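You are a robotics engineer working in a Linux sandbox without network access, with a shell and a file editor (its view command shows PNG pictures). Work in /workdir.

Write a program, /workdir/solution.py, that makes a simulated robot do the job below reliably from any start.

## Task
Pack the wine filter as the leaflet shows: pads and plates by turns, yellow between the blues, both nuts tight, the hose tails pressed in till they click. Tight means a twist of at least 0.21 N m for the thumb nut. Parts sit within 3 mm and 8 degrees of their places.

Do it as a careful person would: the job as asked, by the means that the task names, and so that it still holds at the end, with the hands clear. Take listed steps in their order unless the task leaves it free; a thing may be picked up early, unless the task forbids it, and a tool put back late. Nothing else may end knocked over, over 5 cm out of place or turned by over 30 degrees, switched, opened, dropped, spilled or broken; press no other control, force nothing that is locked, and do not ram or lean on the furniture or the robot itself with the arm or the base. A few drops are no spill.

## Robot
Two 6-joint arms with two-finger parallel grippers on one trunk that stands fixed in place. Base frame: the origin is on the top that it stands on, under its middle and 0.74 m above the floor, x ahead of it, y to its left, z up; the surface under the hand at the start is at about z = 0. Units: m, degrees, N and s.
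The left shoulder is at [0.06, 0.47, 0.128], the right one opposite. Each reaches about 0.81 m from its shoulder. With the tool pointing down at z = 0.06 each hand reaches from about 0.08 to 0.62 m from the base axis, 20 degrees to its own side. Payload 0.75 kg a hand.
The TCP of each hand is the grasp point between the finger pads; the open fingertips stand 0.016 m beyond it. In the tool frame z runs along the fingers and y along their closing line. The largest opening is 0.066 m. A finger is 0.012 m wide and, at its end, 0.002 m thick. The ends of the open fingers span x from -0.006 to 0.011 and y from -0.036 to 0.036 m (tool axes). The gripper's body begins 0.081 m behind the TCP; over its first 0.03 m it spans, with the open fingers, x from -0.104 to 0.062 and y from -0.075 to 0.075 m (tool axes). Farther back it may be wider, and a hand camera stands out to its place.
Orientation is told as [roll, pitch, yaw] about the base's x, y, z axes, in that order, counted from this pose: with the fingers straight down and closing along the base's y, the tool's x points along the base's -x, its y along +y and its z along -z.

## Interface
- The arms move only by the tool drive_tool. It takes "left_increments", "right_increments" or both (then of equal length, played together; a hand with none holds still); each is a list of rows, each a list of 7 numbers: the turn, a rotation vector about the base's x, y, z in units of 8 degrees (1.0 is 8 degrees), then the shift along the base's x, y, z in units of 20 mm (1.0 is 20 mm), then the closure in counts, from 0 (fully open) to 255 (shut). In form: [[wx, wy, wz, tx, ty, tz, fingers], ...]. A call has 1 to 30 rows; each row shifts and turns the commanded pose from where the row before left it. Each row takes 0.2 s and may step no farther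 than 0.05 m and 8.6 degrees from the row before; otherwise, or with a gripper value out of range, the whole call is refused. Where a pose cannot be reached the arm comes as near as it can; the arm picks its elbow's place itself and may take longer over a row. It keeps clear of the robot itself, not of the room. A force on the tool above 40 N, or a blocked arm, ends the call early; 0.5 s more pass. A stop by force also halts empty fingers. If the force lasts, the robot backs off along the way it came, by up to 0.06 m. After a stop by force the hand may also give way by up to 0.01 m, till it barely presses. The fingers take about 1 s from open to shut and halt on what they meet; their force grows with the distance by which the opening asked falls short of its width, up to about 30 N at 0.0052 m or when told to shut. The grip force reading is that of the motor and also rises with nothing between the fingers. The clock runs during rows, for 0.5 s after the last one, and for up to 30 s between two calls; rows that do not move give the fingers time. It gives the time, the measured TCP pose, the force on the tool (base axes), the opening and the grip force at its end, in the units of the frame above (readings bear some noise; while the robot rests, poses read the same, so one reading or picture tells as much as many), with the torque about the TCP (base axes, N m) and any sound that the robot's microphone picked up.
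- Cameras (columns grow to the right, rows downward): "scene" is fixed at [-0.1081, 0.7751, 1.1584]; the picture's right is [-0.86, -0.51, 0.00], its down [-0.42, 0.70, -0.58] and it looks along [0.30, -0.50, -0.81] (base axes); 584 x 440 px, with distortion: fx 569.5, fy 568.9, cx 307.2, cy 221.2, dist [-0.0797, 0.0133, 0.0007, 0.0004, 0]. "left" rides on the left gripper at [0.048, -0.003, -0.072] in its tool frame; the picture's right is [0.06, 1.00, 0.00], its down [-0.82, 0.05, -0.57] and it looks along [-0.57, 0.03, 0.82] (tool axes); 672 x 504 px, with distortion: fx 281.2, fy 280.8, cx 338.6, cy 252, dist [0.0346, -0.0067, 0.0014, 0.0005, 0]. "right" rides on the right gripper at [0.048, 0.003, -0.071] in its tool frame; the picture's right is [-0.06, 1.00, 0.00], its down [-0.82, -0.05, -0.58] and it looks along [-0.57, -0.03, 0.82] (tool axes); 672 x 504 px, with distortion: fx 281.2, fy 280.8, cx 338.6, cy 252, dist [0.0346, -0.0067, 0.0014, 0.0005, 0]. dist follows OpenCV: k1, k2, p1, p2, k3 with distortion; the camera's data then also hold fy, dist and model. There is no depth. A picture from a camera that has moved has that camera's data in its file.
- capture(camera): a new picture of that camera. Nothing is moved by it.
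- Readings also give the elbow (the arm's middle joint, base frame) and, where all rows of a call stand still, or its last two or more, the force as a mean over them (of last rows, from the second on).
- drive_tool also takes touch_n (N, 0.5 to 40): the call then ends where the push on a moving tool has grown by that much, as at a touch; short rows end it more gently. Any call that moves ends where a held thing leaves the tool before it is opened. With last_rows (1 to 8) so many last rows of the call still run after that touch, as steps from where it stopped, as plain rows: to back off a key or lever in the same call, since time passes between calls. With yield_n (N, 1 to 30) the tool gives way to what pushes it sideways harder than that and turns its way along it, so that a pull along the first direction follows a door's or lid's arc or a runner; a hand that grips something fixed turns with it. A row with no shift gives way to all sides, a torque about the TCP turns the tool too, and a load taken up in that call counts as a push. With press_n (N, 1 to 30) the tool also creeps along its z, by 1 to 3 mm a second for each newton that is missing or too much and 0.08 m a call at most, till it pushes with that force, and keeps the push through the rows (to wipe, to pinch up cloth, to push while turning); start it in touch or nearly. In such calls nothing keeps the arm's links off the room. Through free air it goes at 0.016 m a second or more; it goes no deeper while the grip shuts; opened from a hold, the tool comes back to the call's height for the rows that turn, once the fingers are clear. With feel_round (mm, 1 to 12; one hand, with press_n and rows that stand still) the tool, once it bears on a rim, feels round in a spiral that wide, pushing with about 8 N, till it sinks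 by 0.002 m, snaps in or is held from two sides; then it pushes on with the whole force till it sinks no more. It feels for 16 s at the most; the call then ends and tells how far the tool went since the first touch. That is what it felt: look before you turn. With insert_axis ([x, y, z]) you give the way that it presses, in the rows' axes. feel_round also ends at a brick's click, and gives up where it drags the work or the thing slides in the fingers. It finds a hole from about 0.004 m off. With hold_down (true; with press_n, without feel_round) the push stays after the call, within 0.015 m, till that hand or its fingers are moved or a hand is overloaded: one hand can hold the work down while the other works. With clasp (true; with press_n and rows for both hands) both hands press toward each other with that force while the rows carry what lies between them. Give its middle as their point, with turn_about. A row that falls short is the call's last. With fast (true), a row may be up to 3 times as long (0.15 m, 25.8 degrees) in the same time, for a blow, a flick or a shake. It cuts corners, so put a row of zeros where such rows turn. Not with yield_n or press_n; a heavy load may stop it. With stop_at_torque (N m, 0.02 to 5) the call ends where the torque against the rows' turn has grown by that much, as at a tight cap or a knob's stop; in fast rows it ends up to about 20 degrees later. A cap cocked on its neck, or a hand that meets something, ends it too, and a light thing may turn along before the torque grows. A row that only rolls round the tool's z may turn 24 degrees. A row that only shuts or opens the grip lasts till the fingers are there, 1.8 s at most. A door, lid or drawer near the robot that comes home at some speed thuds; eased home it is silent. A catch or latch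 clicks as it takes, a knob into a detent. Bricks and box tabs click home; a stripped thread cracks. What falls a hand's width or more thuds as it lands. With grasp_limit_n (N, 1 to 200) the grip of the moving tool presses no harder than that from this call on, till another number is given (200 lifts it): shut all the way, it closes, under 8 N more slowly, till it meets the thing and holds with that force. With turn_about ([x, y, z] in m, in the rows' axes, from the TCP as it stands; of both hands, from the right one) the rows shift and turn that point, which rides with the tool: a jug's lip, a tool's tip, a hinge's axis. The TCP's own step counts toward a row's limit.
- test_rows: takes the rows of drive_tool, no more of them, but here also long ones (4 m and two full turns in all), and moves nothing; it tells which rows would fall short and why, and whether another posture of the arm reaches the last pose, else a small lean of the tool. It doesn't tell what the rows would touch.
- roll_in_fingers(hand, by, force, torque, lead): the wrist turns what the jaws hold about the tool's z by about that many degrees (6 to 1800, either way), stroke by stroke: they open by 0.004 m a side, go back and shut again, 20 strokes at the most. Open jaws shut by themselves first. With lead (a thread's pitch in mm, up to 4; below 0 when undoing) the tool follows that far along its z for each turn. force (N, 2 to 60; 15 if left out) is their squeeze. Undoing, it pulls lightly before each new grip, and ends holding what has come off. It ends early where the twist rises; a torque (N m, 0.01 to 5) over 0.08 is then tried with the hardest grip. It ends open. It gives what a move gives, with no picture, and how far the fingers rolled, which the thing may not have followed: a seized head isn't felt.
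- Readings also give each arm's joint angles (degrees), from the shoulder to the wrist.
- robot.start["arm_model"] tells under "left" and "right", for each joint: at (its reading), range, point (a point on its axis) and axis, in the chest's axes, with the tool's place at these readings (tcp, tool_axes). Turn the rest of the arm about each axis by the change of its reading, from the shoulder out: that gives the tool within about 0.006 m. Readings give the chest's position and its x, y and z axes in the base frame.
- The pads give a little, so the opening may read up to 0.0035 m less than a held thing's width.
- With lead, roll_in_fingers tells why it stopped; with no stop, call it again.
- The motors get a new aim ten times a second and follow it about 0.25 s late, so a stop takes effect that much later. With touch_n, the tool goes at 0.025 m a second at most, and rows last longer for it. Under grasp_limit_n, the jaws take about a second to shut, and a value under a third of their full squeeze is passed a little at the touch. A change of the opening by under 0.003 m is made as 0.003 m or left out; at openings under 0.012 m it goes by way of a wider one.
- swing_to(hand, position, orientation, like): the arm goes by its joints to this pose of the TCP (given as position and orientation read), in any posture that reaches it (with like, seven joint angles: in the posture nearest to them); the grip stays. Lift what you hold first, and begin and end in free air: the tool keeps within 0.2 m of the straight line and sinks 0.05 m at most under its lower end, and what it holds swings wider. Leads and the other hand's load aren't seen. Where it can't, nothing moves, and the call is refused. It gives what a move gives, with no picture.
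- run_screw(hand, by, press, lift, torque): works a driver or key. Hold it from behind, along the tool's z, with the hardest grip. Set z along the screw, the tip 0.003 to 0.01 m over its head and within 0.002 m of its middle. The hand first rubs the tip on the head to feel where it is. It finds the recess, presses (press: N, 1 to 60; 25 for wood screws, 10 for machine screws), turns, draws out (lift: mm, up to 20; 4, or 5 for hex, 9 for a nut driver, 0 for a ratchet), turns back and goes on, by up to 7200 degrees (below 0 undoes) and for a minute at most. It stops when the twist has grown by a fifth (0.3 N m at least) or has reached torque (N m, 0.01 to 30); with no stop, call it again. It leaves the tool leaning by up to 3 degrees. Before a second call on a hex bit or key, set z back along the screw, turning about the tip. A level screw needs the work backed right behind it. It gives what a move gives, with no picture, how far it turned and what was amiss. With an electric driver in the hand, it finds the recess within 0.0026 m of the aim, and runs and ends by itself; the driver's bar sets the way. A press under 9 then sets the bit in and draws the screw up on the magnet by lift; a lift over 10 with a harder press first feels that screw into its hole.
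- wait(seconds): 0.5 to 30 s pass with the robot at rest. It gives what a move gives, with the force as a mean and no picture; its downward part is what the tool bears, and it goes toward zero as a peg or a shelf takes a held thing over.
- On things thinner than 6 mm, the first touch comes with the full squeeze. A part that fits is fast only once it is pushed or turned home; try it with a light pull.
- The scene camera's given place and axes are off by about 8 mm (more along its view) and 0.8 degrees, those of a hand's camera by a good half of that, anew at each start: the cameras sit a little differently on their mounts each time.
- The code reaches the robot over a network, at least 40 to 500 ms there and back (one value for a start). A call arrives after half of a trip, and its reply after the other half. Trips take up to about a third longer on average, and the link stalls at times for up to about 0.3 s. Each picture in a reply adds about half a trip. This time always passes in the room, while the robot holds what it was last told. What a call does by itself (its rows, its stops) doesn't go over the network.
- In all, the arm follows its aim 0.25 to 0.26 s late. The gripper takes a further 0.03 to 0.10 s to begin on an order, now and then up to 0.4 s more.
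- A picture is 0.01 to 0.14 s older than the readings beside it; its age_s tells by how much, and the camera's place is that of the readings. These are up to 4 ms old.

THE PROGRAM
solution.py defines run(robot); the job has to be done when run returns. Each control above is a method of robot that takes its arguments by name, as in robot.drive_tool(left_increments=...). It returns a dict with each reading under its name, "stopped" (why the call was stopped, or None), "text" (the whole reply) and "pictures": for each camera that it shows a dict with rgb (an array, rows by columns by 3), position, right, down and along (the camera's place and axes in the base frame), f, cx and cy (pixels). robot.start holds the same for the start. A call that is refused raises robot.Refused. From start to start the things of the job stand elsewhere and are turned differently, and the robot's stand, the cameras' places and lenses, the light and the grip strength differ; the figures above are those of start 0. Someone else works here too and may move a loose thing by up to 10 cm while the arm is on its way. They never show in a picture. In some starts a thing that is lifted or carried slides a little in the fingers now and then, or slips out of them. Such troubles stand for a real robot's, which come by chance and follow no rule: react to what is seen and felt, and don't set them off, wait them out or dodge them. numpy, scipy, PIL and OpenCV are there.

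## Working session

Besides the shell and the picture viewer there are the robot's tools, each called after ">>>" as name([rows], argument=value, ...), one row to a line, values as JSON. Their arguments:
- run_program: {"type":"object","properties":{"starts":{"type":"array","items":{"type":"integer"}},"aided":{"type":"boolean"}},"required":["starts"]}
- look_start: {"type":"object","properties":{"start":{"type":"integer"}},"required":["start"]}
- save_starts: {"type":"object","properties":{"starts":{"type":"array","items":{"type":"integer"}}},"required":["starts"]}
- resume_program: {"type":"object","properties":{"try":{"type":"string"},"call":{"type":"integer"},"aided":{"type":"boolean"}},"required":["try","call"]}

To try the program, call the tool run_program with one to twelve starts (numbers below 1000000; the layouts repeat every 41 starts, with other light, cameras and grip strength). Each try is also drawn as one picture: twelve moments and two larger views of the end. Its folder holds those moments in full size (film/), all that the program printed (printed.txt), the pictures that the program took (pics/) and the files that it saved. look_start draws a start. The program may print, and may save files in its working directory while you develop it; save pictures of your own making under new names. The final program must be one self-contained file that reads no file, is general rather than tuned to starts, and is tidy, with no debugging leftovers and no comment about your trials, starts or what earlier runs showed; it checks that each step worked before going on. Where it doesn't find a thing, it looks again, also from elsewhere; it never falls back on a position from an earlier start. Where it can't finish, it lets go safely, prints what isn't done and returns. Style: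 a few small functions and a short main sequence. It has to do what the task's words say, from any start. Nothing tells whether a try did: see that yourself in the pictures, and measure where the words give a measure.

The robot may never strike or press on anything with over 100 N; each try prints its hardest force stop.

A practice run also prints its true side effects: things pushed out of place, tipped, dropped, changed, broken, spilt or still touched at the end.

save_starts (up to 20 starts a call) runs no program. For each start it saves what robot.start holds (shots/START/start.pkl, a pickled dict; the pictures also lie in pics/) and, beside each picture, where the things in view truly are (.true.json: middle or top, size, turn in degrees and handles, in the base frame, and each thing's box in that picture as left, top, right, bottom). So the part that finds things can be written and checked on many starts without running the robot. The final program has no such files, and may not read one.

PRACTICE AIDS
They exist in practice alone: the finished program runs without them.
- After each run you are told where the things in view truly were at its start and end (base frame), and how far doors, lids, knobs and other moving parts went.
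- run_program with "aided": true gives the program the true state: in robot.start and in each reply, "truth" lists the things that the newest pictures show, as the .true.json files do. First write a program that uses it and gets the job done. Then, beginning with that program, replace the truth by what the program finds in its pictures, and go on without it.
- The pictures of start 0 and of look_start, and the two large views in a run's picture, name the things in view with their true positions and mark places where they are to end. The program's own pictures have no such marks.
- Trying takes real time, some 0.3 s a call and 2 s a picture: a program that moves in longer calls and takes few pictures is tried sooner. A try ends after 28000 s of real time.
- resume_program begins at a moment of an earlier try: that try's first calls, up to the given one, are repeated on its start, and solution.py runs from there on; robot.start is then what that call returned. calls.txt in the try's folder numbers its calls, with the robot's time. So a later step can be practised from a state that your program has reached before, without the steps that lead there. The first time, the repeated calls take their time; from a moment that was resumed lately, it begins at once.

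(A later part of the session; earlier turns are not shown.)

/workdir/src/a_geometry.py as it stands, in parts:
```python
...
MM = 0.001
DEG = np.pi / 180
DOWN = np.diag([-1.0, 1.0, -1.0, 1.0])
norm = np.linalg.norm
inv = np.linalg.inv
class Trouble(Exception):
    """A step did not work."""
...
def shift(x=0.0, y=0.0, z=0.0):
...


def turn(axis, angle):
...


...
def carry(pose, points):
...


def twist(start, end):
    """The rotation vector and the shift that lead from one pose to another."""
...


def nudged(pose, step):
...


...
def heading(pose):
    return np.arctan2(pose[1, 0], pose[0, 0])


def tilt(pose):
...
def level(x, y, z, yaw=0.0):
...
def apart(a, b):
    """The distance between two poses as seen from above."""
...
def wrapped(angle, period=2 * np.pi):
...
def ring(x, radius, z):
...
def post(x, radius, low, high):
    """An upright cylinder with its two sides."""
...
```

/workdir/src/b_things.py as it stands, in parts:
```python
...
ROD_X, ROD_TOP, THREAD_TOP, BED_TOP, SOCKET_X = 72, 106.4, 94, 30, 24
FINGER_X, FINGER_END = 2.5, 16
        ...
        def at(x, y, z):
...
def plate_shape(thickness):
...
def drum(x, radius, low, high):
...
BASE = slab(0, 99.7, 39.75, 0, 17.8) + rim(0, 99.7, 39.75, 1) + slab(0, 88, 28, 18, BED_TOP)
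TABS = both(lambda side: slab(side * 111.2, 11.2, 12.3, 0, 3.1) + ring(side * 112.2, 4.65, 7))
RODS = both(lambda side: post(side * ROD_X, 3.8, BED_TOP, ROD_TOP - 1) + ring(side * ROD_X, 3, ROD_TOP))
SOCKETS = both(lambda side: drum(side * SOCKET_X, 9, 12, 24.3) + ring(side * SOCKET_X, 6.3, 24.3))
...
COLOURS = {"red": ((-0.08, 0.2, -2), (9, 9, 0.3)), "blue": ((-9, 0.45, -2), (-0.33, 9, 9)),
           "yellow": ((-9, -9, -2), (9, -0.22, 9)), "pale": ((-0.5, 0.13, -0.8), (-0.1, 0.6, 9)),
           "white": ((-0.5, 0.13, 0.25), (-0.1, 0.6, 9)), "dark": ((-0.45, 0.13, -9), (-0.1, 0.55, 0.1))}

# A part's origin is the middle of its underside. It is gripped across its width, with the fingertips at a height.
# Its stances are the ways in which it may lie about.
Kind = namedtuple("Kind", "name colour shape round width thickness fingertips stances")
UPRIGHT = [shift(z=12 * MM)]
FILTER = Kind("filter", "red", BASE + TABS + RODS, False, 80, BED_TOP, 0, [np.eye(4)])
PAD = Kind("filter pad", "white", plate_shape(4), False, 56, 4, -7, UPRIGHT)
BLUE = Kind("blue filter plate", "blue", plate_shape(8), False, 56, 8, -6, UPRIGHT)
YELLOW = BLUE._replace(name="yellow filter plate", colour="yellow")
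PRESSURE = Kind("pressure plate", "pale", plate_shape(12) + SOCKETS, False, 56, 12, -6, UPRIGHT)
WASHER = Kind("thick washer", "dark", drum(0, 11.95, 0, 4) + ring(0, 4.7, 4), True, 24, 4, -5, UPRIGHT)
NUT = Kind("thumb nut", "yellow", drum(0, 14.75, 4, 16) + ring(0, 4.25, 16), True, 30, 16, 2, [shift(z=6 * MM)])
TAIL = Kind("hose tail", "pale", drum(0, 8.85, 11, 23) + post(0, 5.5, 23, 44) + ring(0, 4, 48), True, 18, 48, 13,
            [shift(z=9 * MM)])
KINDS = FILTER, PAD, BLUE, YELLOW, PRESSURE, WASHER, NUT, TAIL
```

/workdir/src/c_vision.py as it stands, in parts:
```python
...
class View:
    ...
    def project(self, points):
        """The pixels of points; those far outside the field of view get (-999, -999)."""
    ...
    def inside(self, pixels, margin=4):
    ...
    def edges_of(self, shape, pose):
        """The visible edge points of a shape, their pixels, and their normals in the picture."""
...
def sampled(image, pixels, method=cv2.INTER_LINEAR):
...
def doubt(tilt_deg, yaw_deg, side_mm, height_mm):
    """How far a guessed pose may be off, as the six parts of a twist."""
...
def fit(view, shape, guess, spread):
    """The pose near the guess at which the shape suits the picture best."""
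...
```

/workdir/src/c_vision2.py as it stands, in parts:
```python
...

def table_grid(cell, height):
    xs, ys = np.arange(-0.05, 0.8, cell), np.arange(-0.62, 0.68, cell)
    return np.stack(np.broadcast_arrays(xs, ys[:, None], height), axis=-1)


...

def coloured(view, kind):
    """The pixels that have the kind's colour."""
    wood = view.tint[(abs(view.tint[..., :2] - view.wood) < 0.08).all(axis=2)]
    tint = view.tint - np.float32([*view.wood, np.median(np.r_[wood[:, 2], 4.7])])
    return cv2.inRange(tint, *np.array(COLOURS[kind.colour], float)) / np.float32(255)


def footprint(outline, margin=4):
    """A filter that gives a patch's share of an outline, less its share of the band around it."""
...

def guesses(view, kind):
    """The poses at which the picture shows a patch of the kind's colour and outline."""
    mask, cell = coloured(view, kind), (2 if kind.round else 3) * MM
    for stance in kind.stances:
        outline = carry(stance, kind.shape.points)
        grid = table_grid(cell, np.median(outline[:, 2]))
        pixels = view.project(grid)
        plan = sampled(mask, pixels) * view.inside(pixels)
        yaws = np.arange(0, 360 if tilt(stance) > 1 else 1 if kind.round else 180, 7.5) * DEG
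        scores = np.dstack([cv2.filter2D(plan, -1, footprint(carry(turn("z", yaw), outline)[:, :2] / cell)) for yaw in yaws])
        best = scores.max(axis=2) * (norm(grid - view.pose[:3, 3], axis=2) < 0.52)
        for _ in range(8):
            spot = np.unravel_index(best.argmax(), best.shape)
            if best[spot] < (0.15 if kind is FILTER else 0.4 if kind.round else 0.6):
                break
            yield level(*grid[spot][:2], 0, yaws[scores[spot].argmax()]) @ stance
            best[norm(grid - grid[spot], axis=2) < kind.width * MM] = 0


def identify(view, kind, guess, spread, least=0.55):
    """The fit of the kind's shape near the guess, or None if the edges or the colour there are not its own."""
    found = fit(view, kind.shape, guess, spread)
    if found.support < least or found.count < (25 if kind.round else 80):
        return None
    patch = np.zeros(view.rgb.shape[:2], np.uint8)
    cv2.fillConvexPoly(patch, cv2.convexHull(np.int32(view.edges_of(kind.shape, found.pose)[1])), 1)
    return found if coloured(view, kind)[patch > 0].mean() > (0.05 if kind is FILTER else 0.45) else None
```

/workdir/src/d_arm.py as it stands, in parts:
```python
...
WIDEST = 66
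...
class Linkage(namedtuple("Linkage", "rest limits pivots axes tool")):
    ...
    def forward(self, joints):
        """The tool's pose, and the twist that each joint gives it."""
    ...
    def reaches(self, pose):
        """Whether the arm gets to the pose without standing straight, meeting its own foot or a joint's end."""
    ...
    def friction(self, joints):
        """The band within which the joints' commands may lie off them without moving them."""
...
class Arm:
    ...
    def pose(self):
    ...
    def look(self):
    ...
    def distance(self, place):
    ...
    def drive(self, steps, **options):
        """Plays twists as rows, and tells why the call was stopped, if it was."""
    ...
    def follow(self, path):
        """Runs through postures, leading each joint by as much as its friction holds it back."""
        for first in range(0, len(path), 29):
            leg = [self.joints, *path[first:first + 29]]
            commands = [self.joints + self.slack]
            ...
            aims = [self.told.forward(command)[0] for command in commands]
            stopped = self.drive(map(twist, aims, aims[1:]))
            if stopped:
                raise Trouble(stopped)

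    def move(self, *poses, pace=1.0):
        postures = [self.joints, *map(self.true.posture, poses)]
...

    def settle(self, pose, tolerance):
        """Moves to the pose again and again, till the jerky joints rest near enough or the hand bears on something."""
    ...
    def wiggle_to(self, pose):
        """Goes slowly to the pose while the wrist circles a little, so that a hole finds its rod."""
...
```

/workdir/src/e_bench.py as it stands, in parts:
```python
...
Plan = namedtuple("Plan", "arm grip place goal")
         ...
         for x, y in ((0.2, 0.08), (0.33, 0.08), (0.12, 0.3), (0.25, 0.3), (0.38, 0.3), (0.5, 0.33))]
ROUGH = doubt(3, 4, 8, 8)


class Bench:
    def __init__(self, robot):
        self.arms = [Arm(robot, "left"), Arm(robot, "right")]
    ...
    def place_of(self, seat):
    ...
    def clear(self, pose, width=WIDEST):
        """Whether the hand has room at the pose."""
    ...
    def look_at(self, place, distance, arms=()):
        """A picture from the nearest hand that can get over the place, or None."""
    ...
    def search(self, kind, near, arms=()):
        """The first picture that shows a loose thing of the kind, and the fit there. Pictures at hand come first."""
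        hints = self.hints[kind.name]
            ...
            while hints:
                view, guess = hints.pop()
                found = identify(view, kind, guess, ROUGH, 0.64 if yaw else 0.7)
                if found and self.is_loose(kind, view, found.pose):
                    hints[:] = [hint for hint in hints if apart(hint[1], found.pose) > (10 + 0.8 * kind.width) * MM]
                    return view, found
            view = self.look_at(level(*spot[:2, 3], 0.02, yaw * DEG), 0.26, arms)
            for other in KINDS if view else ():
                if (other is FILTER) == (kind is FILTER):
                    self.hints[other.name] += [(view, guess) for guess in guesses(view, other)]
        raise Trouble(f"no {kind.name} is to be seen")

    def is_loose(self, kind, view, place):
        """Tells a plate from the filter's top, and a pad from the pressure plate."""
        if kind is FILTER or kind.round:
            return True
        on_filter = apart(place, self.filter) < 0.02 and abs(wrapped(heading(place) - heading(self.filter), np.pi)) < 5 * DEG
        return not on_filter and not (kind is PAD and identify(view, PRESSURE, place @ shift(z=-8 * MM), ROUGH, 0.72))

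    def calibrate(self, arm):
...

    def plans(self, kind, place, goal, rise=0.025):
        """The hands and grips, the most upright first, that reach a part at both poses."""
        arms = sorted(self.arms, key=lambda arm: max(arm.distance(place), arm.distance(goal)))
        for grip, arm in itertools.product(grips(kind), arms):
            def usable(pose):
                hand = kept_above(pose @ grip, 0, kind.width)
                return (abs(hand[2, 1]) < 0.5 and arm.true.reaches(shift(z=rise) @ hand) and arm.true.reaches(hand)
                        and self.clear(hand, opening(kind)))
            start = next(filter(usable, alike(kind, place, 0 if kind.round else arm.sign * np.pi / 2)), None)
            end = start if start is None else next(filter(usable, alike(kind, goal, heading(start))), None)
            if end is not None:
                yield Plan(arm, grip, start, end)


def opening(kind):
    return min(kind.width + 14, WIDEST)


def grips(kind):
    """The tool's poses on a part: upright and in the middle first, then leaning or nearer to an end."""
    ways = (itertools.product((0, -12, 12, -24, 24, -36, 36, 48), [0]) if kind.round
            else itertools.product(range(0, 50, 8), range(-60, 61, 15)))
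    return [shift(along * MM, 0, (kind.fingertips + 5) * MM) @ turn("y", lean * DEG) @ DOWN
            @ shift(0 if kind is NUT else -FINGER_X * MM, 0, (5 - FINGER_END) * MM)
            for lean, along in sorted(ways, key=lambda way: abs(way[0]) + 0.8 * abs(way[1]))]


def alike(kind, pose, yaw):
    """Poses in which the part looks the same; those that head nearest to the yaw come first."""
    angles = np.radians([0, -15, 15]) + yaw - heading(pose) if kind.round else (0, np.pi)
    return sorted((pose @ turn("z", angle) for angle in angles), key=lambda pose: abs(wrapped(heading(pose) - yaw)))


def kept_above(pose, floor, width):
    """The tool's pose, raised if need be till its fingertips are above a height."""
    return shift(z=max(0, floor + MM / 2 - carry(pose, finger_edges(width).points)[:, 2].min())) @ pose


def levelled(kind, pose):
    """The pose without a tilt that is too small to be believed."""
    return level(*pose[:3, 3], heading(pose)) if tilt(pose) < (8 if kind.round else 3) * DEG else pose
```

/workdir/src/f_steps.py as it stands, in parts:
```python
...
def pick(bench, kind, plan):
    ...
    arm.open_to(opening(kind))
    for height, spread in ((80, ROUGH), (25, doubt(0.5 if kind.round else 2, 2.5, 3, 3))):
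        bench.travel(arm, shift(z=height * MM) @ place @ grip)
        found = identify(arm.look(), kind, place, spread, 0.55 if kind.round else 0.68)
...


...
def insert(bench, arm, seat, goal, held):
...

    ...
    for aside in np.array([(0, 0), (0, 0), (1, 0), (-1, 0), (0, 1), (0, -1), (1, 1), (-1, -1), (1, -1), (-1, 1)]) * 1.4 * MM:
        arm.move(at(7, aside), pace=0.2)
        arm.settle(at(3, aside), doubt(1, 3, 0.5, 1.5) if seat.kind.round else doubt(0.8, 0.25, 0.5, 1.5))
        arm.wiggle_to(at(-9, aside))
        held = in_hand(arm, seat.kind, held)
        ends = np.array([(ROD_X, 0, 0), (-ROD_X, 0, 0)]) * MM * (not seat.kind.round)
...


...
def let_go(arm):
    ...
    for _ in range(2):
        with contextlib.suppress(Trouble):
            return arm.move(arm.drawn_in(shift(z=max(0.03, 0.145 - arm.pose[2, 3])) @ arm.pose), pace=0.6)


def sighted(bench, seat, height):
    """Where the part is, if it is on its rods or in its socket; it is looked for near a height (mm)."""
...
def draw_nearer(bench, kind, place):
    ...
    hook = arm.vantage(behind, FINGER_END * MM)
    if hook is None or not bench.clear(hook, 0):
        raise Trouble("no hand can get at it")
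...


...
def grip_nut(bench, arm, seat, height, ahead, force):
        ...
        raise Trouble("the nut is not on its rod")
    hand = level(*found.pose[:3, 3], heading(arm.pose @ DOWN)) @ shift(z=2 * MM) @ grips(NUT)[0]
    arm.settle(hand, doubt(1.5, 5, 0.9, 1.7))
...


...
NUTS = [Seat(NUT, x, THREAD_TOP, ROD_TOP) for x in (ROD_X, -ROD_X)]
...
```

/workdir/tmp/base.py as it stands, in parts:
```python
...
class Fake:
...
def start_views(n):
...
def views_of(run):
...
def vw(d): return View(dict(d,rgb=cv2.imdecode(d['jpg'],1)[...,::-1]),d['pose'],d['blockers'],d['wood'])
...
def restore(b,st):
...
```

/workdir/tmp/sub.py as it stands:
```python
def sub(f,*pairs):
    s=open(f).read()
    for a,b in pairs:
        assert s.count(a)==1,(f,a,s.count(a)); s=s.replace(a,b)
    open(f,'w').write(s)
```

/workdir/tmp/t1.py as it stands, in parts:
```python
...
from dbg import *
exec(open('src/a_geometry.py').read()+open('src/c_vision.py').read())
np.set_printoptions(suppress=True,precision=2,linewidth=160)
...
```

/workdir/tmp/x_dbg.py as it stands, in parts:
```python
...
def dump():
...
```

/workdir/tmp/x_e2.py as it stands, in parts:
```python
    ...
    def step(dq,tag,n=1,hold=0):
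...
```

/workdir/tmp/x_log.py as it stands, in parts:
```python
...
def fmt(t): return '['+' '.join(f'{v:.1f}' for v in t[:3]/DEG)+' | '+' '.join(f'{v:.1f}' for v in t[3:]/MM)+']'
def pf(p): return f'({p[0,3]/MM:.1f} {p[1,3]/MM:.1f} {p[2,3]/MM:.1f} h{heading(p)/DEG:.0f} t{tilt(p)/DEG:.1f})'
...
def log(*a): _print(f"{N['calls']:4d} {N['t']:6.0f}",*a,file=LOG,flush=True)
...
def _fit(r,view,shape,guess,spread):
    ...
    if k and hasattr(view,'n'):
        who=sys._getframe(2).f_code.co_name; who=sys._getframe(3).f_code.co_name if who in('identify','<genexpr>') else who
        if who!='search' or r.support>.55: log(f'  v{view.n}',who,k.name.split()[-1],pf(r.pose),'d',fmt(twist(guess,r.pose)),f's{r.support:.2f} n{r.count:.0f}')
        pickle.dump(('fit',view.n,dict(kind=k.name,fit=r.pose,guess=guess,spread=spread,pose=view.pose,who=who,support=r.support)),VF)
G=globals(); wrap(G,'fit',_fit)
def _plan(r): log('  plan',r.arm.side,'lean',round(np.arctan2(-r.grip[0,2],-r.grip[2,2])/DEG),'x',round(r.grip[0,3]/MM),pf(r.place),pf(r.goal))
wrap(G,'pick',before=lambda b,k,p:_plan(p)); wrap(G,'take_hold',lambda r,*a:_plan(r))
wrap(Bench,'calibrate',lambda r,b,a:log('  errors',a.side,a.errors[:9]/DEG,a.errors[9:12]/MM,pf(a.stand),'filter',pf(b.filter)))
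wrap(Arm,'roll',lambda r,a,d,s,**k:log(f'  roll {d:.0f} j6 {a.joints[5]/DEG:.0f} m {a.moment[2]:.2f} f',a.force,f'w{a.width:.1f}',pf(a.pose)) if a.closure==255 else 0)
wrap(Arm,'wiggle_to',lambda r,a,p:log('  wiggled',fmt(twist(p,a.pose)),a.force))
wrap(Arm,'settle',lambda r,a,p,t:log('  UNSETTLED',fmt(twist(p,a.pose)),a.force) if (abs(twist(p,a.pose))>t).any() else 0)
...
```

View /workdir/tmp/o.png

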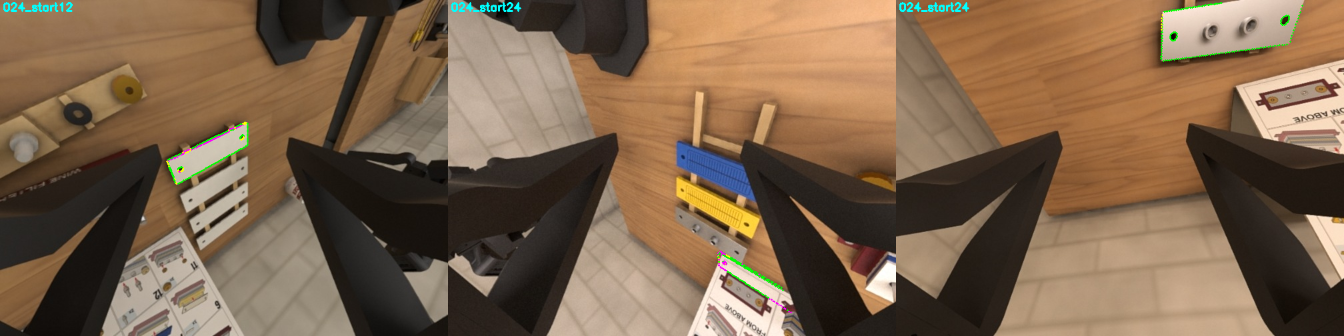

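```bash
cd /workdir && export OMP_NUM_THREADS=1; python3 - <<'E'
exec(open('tmp/sub.py').read())
sub('src/a_geometry.py',('return np.arctan2(pose[1, 0], pose[0, 0])','return np.arctan2(-pose[0, 1], pose[1, 1])'))
s=open('src/b_things.py').read()
s=s[:s.index("# A part's origin")]+'''# A part's origin is the middle of its underside. It is gripped across its width, with the fingertips at a height.
Kind = namedtuple("Kind", "name colour shape round width thickness fingertips")
FILTER = Kind("filter", "red", BASE + TABS + RODS, False, 80, BED_TOP, 0)
PAD = Kind("filter pad", "white", plate_shape(4), False, 56, 4, -7)
BLUE = Kind("blue filter plate", "blue", plate_shape(8), False, 56, 8, -6)
YELLOW = BLUE._replace(name="yellow filter plate", colour="yellow")
PRESSURE = Kind("pressure plate", "pale", plate_shape(12) + SOCKETS, False, 56, 12, -6)
WASHER = Kind("thick washer", "dark", drum(0, 11.95, 0, 4) + ring(0, 4.7, 4), True, 24, 4, -5)
NUT = Kind("thumb nut", "yellow", drum(0, 14.75, 4, 16) + ring(0, 4.25, 16), True, 30, 16, 2)
TAIL = Kind("hose tail", "pale", drum(0, 8.85, 11, 23) + post(0, 5.5, 23, 44) + ring(0, 4, 48), True, 18, 48, 13)
KINDS = FILTER, PAD, BLUE, YELLOW, PRESSURE, WASHER, NUT, TAIL


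'''
open('src/b_things.py','w').write(s)
s=open('src/c_vision2.py').read()
s=s[:s.index("def guesses")]+'''def guesses(view, kind):
    """The poses at which the picture shows a patch of the kind's colour and outline."""
    outline, cell, height = kind.shape.points, (2 if kind.round else 3) * MM, 0 if kind is FILTER else 11 * MM
    grid = table_grid(cell, height + np.median(outline[:, 2]))
    pixels = view.project(grid)
    plan = sampled(coloured(view, kind), pixels) * view.inside(pixels)
    yaws = np.arange(0, 1 if kind.round else 180, 7.5) * DEG
    scores = np.dstack([cv2.filter2D(plan, -1, footprint(carry(turn("z", yaw), outline)[:, :2] / cell)) for yaw in yaws])
    best = scores.max(axis=2) * (norm(grid - view.pose[:3, 3], axis=2) < 0.52)
    for _ in range(8):
        spot = np.unravel_index(best.argmax(), best.shape)
        if best[spot] < (0.15 if kind is FILTER else 0.4 if kind.round else 0.6):
            break
        yield level(*grid[spot][:2], height, yaws[scores[spot].argmax()])
        best[norm(grid - grid[spot], axis=2) < kind.width * MM] = 0


def identify(view, kind, guess, spread, least=0.55):
    """The fit of the kind's shape near the guess, or None if the edges or the colour there are not its own."""
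    found = fit(view, kind.shape, guess, spread)
    if found.support < least or found.count < (25 if kind.round else 80):
        return None
    patch = np.zeros(view.rgb.shape[:2], np.uint8)
    cv2.fillConvexPoly(patch, cv2.convexHull(np.int32(view.edges_of(kind.shape, found.pose)[1])), 1)
    return found if coloured(view, kind, 0.6)[patch > 0].mean() > (0.05 if kind is FILTER else 0.45) else None


def locate(view, kind, guess, least):
    """Identifies a loose thing. A round one that does not suit the guess well is also tried tipped and lying."""
    fits = [identify(view, kind, guess, ROUGH, least)]
    if kind.round and not (fits[0] and fits[0].support > 0.75 and tilt(guess) < 8 * DEG):
        eye, middle = view.pose[:3, 3], shift(z=kind.thickness / 2 * MM)
        sight = (guess @ middle)[:3, 3] - eye
        centre = eye + sight * (13 * MM - eye[2]) / sight[2]
        for yaw, tip in itertools.product(range(0, 360, 36), (35, 80)):
            tipped = level(*centre, yaw * DEG) @ turn("y", tip * DEG) @ inv(middle)
            fits.append(identify(view, kind, tipped, doubt(12, 13, 6, 5), least))
    return max(filter(None, fits), key=lambda found: found.support ** 2 * found.count, default=None)


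'''
s=s.replace('''def coloured(view, kind):
    """The pixels that have the kind's colour."""''','''def coloured(view, kind, shade=0.0):
    """The pixels that have the kind's colour, or would have it but for so much shade."""''')
s=s.replace('''    return cv2.inRange(tint, *np.array(COLOURS[kind.colour], float)) / np.float32(255)''','''    least, most = np.array(COLOURS[kind.colour], float)
    return cv2.inRange(tint, least - (0, 0, shade), most) / np.float32(255)''')
s=s.replace('''
def table_grid''','''
ROUGH = doubt(3, 4, 8, 8)


def table_grid''',1)
open('src/c_vision2.py','w').write(s)

s=open('src/e_bench.py').read()
s=s.replace('ROUGH = doubt(3, 4, 8, 8)\n','')
a=s.index('    def plans'); b=s.index('def kept_above')
s=s[:a]+'''    def plans(self, kind, place, goal, rise=0.025):
        """The hands and grips that reach a part at both poses: upright and in the middle first."""
        def usable(arm, hand):
            hand = kept_above(hand, 0, kind.width)
            return arm.true.reaches(shift(z=rise) @ hand) and arm.true.reaches(hand) and self.clear(hand, opening(kind))

        options = []
        for arm in sorted(self.arms, key=lambda arm: max(arm.distance(place), arm.distance(goal))):
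            starts = alike(kind, place, 0 if kind.round else arm.sign * np.pi / 2)
            ways = (range(-48, 49, 12), [0]) if kind.round else (range(0, 49, 8), range(-60, 61, 15))
            for start, lean, along in itertools.product(starts, *ways):
                grip = grip_on(kind, lean, along)
                options.append((round(np.hypot(tilt(start @ grip @ DOWN) / DEG, lean) + abs(along)), arm, grip, start))
        for _, arm, grip, start in sorted(options, key=lambda option: option[0]):
            if usable(arm, start @ grip):
                ends = [end for end in alike(kind, goal, 0 if kind.round else heading(start)) if usable(arm, end @ grip)]
                yield from (Plan(arm, grip, start, end) for end in ends[:1])


def opening(kind):
    return min(kind.width + 14, WIDEST)


def grip_on(kind, lean=0, along=0):
    """The tool's pose on a part, leaning by so many degrees and so many mm from its middle."""
    return (shift(along * MM, 0, (kind.fingertips + 5) * MM) @ turn("y", lean * DEG) @ DOWN
            @ shift(0 if kind is NUT else -FINGER_X * MM, 0, (5 - FINGER_END) * MM))


def alike(kind, pose, yaw):
    """Poses in which the part looks the same and lies level across; those that head nearest to the yaw come first."""
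    if not kind.round:
        angles = 0, np.pi
    elif tilt(pose) < DEG:
        angles = np.radians([0, -15, 15]) + yaw - heading(pose)
    else:
        angles = np.radians([0, 180]) + np.arctan2(pose[2, 1], pose[2, 0])
    return sorted((pose @ turn("z", angle) for angle in angles), key=lambda pose: abs(wrapped(heading(pose) - yaw)))


'''+s[b:]
open('src/e_bench.py','w').write(s)
sub('src/e_bench.py',('''                view, guess = hints.pop()
                found = identify(view, kind, guess, ROUGH, 0.64 if yaw else 0.7)
                if found and self.is_loose(kind, view, found.pose):
                    hints[:] = [hint for hint in hints if apart(hint[1], found.pose) > (10 + 0.8 * kind.width) * MM]
                    return view, found
            view = self.look_at(level(*spot[:2, 3], 0.02, yaw * DEG), 0.26, arms)
''','''                view, guess = hints.pop()
                found = self.loose(view, kind, guess, 0.66)
                if found:
                    hints[:] = [hint for hint in hints if apart(hint[1], found.pose) > (10 + 0.8 * kind.width) * MM]
                if found and kind is not FILTER and (found.support < 0.8 or tilt(found.pose) > 8 * DEG):
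                    over_leaflet = np.clip(1.5 * (found.pose - self.filter)[0, 3], 0.08 if kind.round else 0.16, 0.26)
                    view = self.look_at(level(*found.pose[:2, 3], 0.02, yaw * DEG), over_leaflet)
                    found = view and self.loose(view, kind, found.pose, 0.66 if kind.round else 0.72)
                if found:
                    return view, found
            view = self.look_at(level(*spot[:2, 3], 0.03, yaw * DEG), 0.26, arms)
'''),
('''"""The first picture that shows a loose thing of the kind, and the fit there. Pictures at hand come first."""''',
'''"""A picture of a loose thing of the kind, and its fit. Pictures at hand come first; doubts get a closer look."""'''),
('''    def is_loose(self, kind, view, place):
        """Tells a plate from the filter's top, and a pad from the pressure plate."""
        if kind is FILTER or kind.round:
            return True
        on_filter = apart(place, self.filter) < 0.02 and abs(wrapped(heading(place) - heading(self.filter), np.pi)) < 5 * DEG
        return not on_filter and not (kind is PAD and identify(view, PRESSURE, place @ shift(z=-8 * MM), ROUGH, 0.72))
''','''    def loose(self, view, kind, guess, least):
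        """Locates a thing, but does not take the filter's top for a plate, nor the pressure plate for a pad."""
        found = locate(view, kind, guess, least)
        if found and kind is not FILTER and not kind.round:
            askew = abs(wrapped(heading(found.pose) - heading(self.filter), np.pi))
            if apart(found.pose, self.filter) < 0.02 and askew < 5 * DEG:
                return None
            if kind is PAD and identify(view, PRESSURE, found.pose @ shift(z=-8 * MM), ROUGH, 0.72):
                return None
        return found
'''))
sub('src/d_arm.py',('''            stopped = self.drive(map(twist, aims, aims[1:]))
''','''            steps = [(step, 1 + int(norm(step[3:]) > 0.045 or norm(step[:3]) > 8 * DEG)) for step in map(twist, aims, aims[1:])]
            stopped = self.drive(step / parts for step, parts in steps for _ in range(parts))
'''),('range(0, len(path), 29)','range(0, len(path), 24)'),('first + 29','first + 24'))
sub('src/f_steps.py',('grips(NUT)[0]','grip_on(NUT)'),
('''    for height, spread in ((80, ROUGH), (25, doubt(0.5 if kind.round else 2, 2.5, 3, 3))):
''','''    tip = 6 if tilt(place) > DEG else 0.5 if kind.round else 2
    for height, spread in ((80, doubt(max(tip, 3), 4, 8, 8)), (25, doubt(tip, 2.5, 3, 3))):
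'''),
('''        arm.move(at(7, aside), pace=0.2)
        arm.settle(at(3, aside), doubt(1, 3, 0.5, 1.5) if seat.kind.round else doubt(0.8, 0.25, 0.5, 1.5))
        arm.wiggle_to(at(-9, aside))
''','''        with contextlib.suppress(Trouble):
            arm.move(at(7, aside), pace=0.2)
            arm.settle(at(3, aside), doubt(1, 3, 0.5, 1.5) if seat.kind.round else doubt(0.8, 0.25, 0.5, 1.5))
            arm.wiggle_to(at(-9, aside))
'''))
sub('tmp/x_log.py',("""        who=sys._getframe(2).f_code.co_name; who=sys._getframe(3).f_code.co_name if who in('identify','<genexpr>') else who
        if who!='search' or r.support>.55: log""","""        who=sys._getframe(2).f_code.co_name; who=sys._getframe(3).f_code.co_name if who in('identify','<genexpr>') else who
        if who=='locate': return
        log"""),
("G=globals(); wrap(G,'fit',_fit)","""G=globals(); wrap(G,'fit',_fit)
def _locate(r,view,k,guess,least):
    if r:
        log(f'  v{view.n} search',k.name.split()[-1],pf(r.pose),'d',fmt(twist(guess,r.pose)),f's{r.support:.2f} n{r.count:.0f}')
        pickle.dump(('fit',view.n,dict(kind=k.name,fit=r.pose,guess=guess,spread=ROUGH,pose=view.pose,who='search',support=r.support)),VF)
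wrap(G,'locate',_locate)"""))
E
cat > tmp/an20.py <<'E'
exec(open('tmp/base.py').read())
ims=[]
for run,xy in (('024_start7',(.252,.228)),('024_start11',(.174,-.128))):
    V,F,_=views_of(run); c=0
    for n in sorted(V):
        if n<97 or n>135: continue
        v=vw(V[n])
        for g in guesses(v,NUT):
            t0=time.time(); f=locate(v,NUT,g,.6); d=norm(v.pose[:3,3]-g[:3,3])
            near=norm(g[:2,3]-xy)<.03
            if f: print(run,n,'TRUE' if near else 'other',f'd{d:.2f}',(f.pose@shift(z=.008))[:3,3]/MM,'tilt',round(tilt(f.pose)/DEG),'to',round(np.arctan2(f.pose[1,2],f.pose[0,2])/DEG),f's{f.support:.2f} n{f.count:.0f} {time.time()-t0:.1f}s')
            elif near: print(run,n,'missed',f'd{d:.2f}')
E
python3 tmp/an20.py
```

```text
024_start7 97 other d0.48 [378.1  240.01  12.04] tilt 43 to 71 s0.62 n64 0.9s
024_start7 98 TRUE d0.34 [255.9  227.74   9.58] tilt 46 to 167 s0.89 n89 1.1s
024_start7 99 TRUE d0.17 [254.72 227.21  13.69] tilt 47 to 168 s0.90 n88 1.3s
024_start7 100 TRUE d0.11 [254.82 227.62  12.78] tilt 44 to 173 s0.81 n73 1.6s
024_start7 101 TRUE d0.35 [256.17 227.98  10.36] tilt 46 to 170 s0.84 n84 1.1s
024_start7 102 TRUE d0.36 [256.25 227.45   9.48] tilt 47 to 167 s0.84 n84 1.1s
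024_start7 104 TRUE d0.39 [256.   228.78  11.28] tilt 47 to 166 s0.81 n82 1.0s
024_start7 105 TRUE d0.37 [254.61 229.34   8.88] tilt 48 to 167 s0.85 n85 1.0s
024_start7 107 TRUE d0.45 [255.4  230.22  13.8 ] tilt 48 to 165 s0.78 n78 1.0s
024_start7 112 TRUE d0.35 [255.48 228.25   8.49] tilt 47 to 168 s0.83 n83 1.1s
024_start7 113 TRUE d0.35 [256.13 227.69   8.94] tilt 47 to 167 s0.87 n87 1.1s
024_start7 114 TRUE d0.16 [254.89 227.41  13.3 ] tilt 47 to 168 s0.87 n86 1.4s
024_start7 115 TRUE d0.35 [256.23 228.07   9.21] tilt 47 to 170 s0.86 n86 1.2s
024_start7 116 TRUE d0.36 [256.39 227.23   9.37] tilt 46 to 167 s0.84 n84 1.1s
024_start7 118 TRUE d0.39 [255.31 228.1   12.06] tilt 47 to 164 s0.80 n81 1.0s
024_start7 118 other d0.44 [419.56 184.63  29.78] tilt 1 to 60 s0.63 n63 1.0s
024_start7 119 TRUE d0.37 [254.77 228.61  10.71] tilt 48 to 166 s0.82 n83 1.0s
024_start7 121 TRUE d0.46 [255.45 230.73  12.86] tilt 48 to 166 s0.79 n79 1.1s
024_start7 126 TRUE d0.34 [255.47 228.01   9.5 ] tilt 47 to 165 s0.82 n82 1.1s
024_start7 126 other d0.39 [410.22 142.34  15.99] tilt 81 to -89 s0.60 n61 1.0s
024_start7 127 TRUE d0.35 [255.81 227.85   8.73] tilt 47 to 169 s0.85 n85 1.1s
024_start7 129 TRUE d0.38 [256.5  227.3   11.88] tilt 44 to 164 s0.82 n82 1.2s
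024_start7 129 other d0.49 [435.38 137.57  20.41] tilt 41 to 141 s0.71 n25 0.9s
024_start7 130 TRUE d0.17 [255.01 227.13  13.19] tilt 46 to 166 s0.85 n83 1.3s
024_start7 130 other d0.40 [522.5   57.86   6.25] tilt 93 to -122 s0.69 n71 1.0s
024_start7 131 TRUE d0.11 [254.41 227.62  11.27] tilt 35 to 169 s0.78 n67 1.7s
024_start7 132 TRUE d0.35 [256.   227.8    9.65] tilt 47 to 169 s0.86 n86 1.2s
024_start7 132 other d0.40 [402.49 132.75  16.36] tilt 83 to -106 s0.65 n67 1.0s
024_start7 133 TRUE d0.36 [256.32 227.31  10.75] tilt 47 to 168 s0.82 n82 1.1s
024_start7 135 TRUE d0.39 [255.99 228.8   10.76] tilt 47 to 167 s0.85 n86 1.0s
024_start7 135 other d0.44 [420.56 186.29  27.56] tilt 2 to 15 s0.63 n63 0.9s
024_start11 99 TRUE d0.40 [ 175.74 -126.63   16.24] tilt 33 to -99 s0.75 n74 1.1s
024_start11 100 TRUE d0.39 [ 178.53 -135.38   19.18] tilt 0 to -160 s0.77 n32 0.1s
024_start11 101 TRUE d0.17 [ 176.6  -125.2    10.44] tilt 47 to -89 s0.79 n79 1.2s
024_start11 102 TRUE d0.34 [ 176.49 -124.24    9.74] tilt 47 to -90 s0.82 n82 1.0s
024_start11 103 TRUE d0.34 [ 176.16 -124.64   10.54] tilt 47 to -90 s0.75 n76 1.0s
024_start11 106 missed d0.39
024_start11 106 other d0.39 [350.71 105.58  14.59] tilt 83 to 89 s0.61 n61 1.0s
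024_start11 108 other d0.34 [310.69 107.64  13.46] tilt 83 to 81 s0.66 n67 1.0s
024_start11 113 TRUE d0.34 [ 176.37 -124.39   10.74] tilt 44 to -91 s0.78 n78 1.1s
024_start11 114 TRUE d0.17 [ 176.73 -125.72    9.85] tilt 47 to -90 s0.80 n80 1.3s
024_start11 115 TRUE d0.34 [ 176.75 -124.37    9.1 ] tilt 48 to -89 s0.81 n81 1.0s
024_start11 116 TRUE d0.34 [ 176.19 -124.62    9.72] tilt 48 to -87 s0.83 n83 1.1s
024_start11 119 TRUE d0.39 [ 174.97 -125.63   11.23] tilt 48 to -89 s0.67 n67 1.0s
024_start11 119 other d0.39 [349.23 106.26  16.25] tilt 82 to 86 s0.66 n67 0.9s
024_start11 120 other d0.34 [310.32 107.6   13.37] tilt 83 to 81 s0.71 n72 1.0s
024_start11 126 TRUE d0.34 [ 176.58 -123.93    9.01] tilt 46 to -90 s0.80 n80 1.1s
024_start11 127 TRUE d0.34 [ 176.   -124.42    8.57] tilt 48 to -90 s0.78 n78 1.0s
024_start11 127 other d0.45 [354.78 141.54  17.18] tilt 86 to -33 s0.69 n70 0.9s
024_start11 128 other d0.43 [315.55 162.22  14.82] tilt 28 to -116 s0.81 n28 0.7s
024_start11 129 TRUE d0.40 [ 176.51 -125.49   14.73] tilt 35 to -105 s0.79 n77 1.1s
024_start11 130 TRUE d0.17 [ 176.77 -125.13    9.99] tilt 46 to -90 s0.80 n79 1.2s
024_start11 131 TRUE d0.34 [ 176.6  -124.47    9.35] tilt 48 to -86 s0.77 n78 1.0s
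024_start11 132 TRUE d0.34 [ 176.19 -124.86    9.29] tilt 47 to -86 s0.84 n84 1.1s
024_start11 135 missed d0.39
024_start11 135 other d0.39 [353.8  105.99  15.11] tilt 82 to 87 s0.62 n62 0.9s
```

```bash
cd /workdir && export OMP_NUM_THREADS=1; python3 - <<'E'
exec(open('tmp/sub.py').read())
s=open('src/d_arm.py').read()
a=s.index('        for first in range(0, len(path), 24)'); b=s.index('    def move(')
s=s[:a]+'''        aim, steps = self.told.forward(self.joints + self.slack)[0], []
        for before, joints in zip([self.joints, *path], path):
            self.slack = np.clip(self.slack + 8 * (joints - before), *self.told.friction(joints))
            step = twist(aim, self.told.forward(joints + self.slack)[0])
            parts = 1 + int(max(norm(step[:3]) / (8 * DEG), norm(step[3:]) / 0.045))
            aim, steps = nudged(aim, step), steps + [step / parts] * parts
        for first in range(0, len(steps), 29):
            stopped = self.drive(steps[first:first + 29])
            if stopped:
                raise Trouble(stopped)

'''+s[b:]
open('src/d_arm.py','w').write(s)
sub('src/e_bench.py',('(found.support < 0.8 or tilt(found.pose) > 8 * DEG)','(found.support < 0.8 or found.count < 60 or tilt(found.pose) > 8 * DEG)'),
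('''        if found and kind is not FILTER and not kind.round:
            askew = abs(wrapped(heading(found.pose) - heading(self.filter), np.pi))
            if apart(found.pose, self.filter) < 0.02 and askew < 5 * DEG:
                return None
            if kind is PAD and identify(view, PRESSURE, found.pose @ shift(z=-8 * MM), ROUGH, 0.72):
                return None
        return found
''','''        if not found or kind is FILTER:
            return found
        local = inv(self.filter) @ found.pose
        over_filter = (abs(local[:2, 3]) < (0.1, 0.04)).all()
        if over_filter and (kind.round or abs(wrapped(heading(local), np.pi)) < 5 * DEG):
            return None
        return None if kind is PAD and identify(view, PRESSURE, found.pose @ shift(z=-8 * MM), ROUGH, 0.72) else found
'''),("does not take the filter's top for a plate,","does not take the filter for a part,"))
sub('src/c_vision2.py',('doubt(12, 13, 6, 5), least))','doubt(12, 13, 6, 5), least + 0.05))'))
sub('src/f_steps.py',('if hook is None or not','if arm.distance(place) < 0.5 or hook is None or not'))
E
python3 tmp/an18.py 0 1 19 22 36; python3 - <<'E'
exec(open('tmp/base.py').read())
for n,vn in((7,99),(11,101)):
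    vs,th,S=start_views(n); b=Bench(Fake(S)); V,F,St=views_of(f'024_start{n}'); restore(b,St[-1][1]); v=vw(V[vn])
    f=locate(v,NUT,next(guesses(v,NUT)),.66)
    for p in itertools.islice(b.plans(NUT,f.pose,b.place_of(NUTS[1])),4):
        h=p.place@p.grip; print(n,p.arm.side,'lean',round(np.arctan2(-p.grip[0,2],-p.grip[2,2])/DEG),'tilt',round(tilt(h@DOWN)/DEG),'yaw',round(heading(h)/DEG),h[2,1].round(2),round(heading(p.goal)/DEG))
E
./mk.sh tmp/x_log.py
```

```text
0 True [0.32 0.02] 91 L0 R0 L0 R0 L0 R0 L0 R0 L-12 R-12 L0 l0 R-12 r0 L0 l0 L-12 l0 0
1 True [0.33 0.13] 77 L0 R32-15 L0 R32 L0 R32 L0 R32 L-12 L0 L-12 l0 L0 l0 L0 l0 L0 l0 1
19 True [0.41 0.16] 85 L40 L16 L0 L40+30 L0 L0 L0 R40+30 L0 L0 L0 l0 L0y-15 l0 L0 l0 L0 l0 1
22 True [ 0.36 -0.08] 92 L24 R24 L24 R0 L24 R0 L24 R0 R-12 R-12 R-12 r0 R0y-15 r0 R0 r0 R0y15 r0 0
36 True [0.36 0.12] 82 L40+15 R32 L0 R32 L0 R32 L0 R32 L0 L0 L0 l0 L0 l0 L0 l0 L0 l0 1
7 left lean 24 tilt 23 yaw -12 0.0 15
7 left lean -24 tilt 23 yaw 168 -0.0 0
7 left lean 12 tilt 35 yaw -12 0.0 0
7 left lean -12 tilt 35 yaw 168 -0.0 0
11 right lean -24 tilt 23 yaw -89 0.0 0
11 right lean 24 tilt 23 yaw 91 0.0 0
11 right lean -12 tilt 35 yaw -89 0.0 0
11 right lean 12 tilt 35 yaw 91 0.0 0
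1137 solution.py
```

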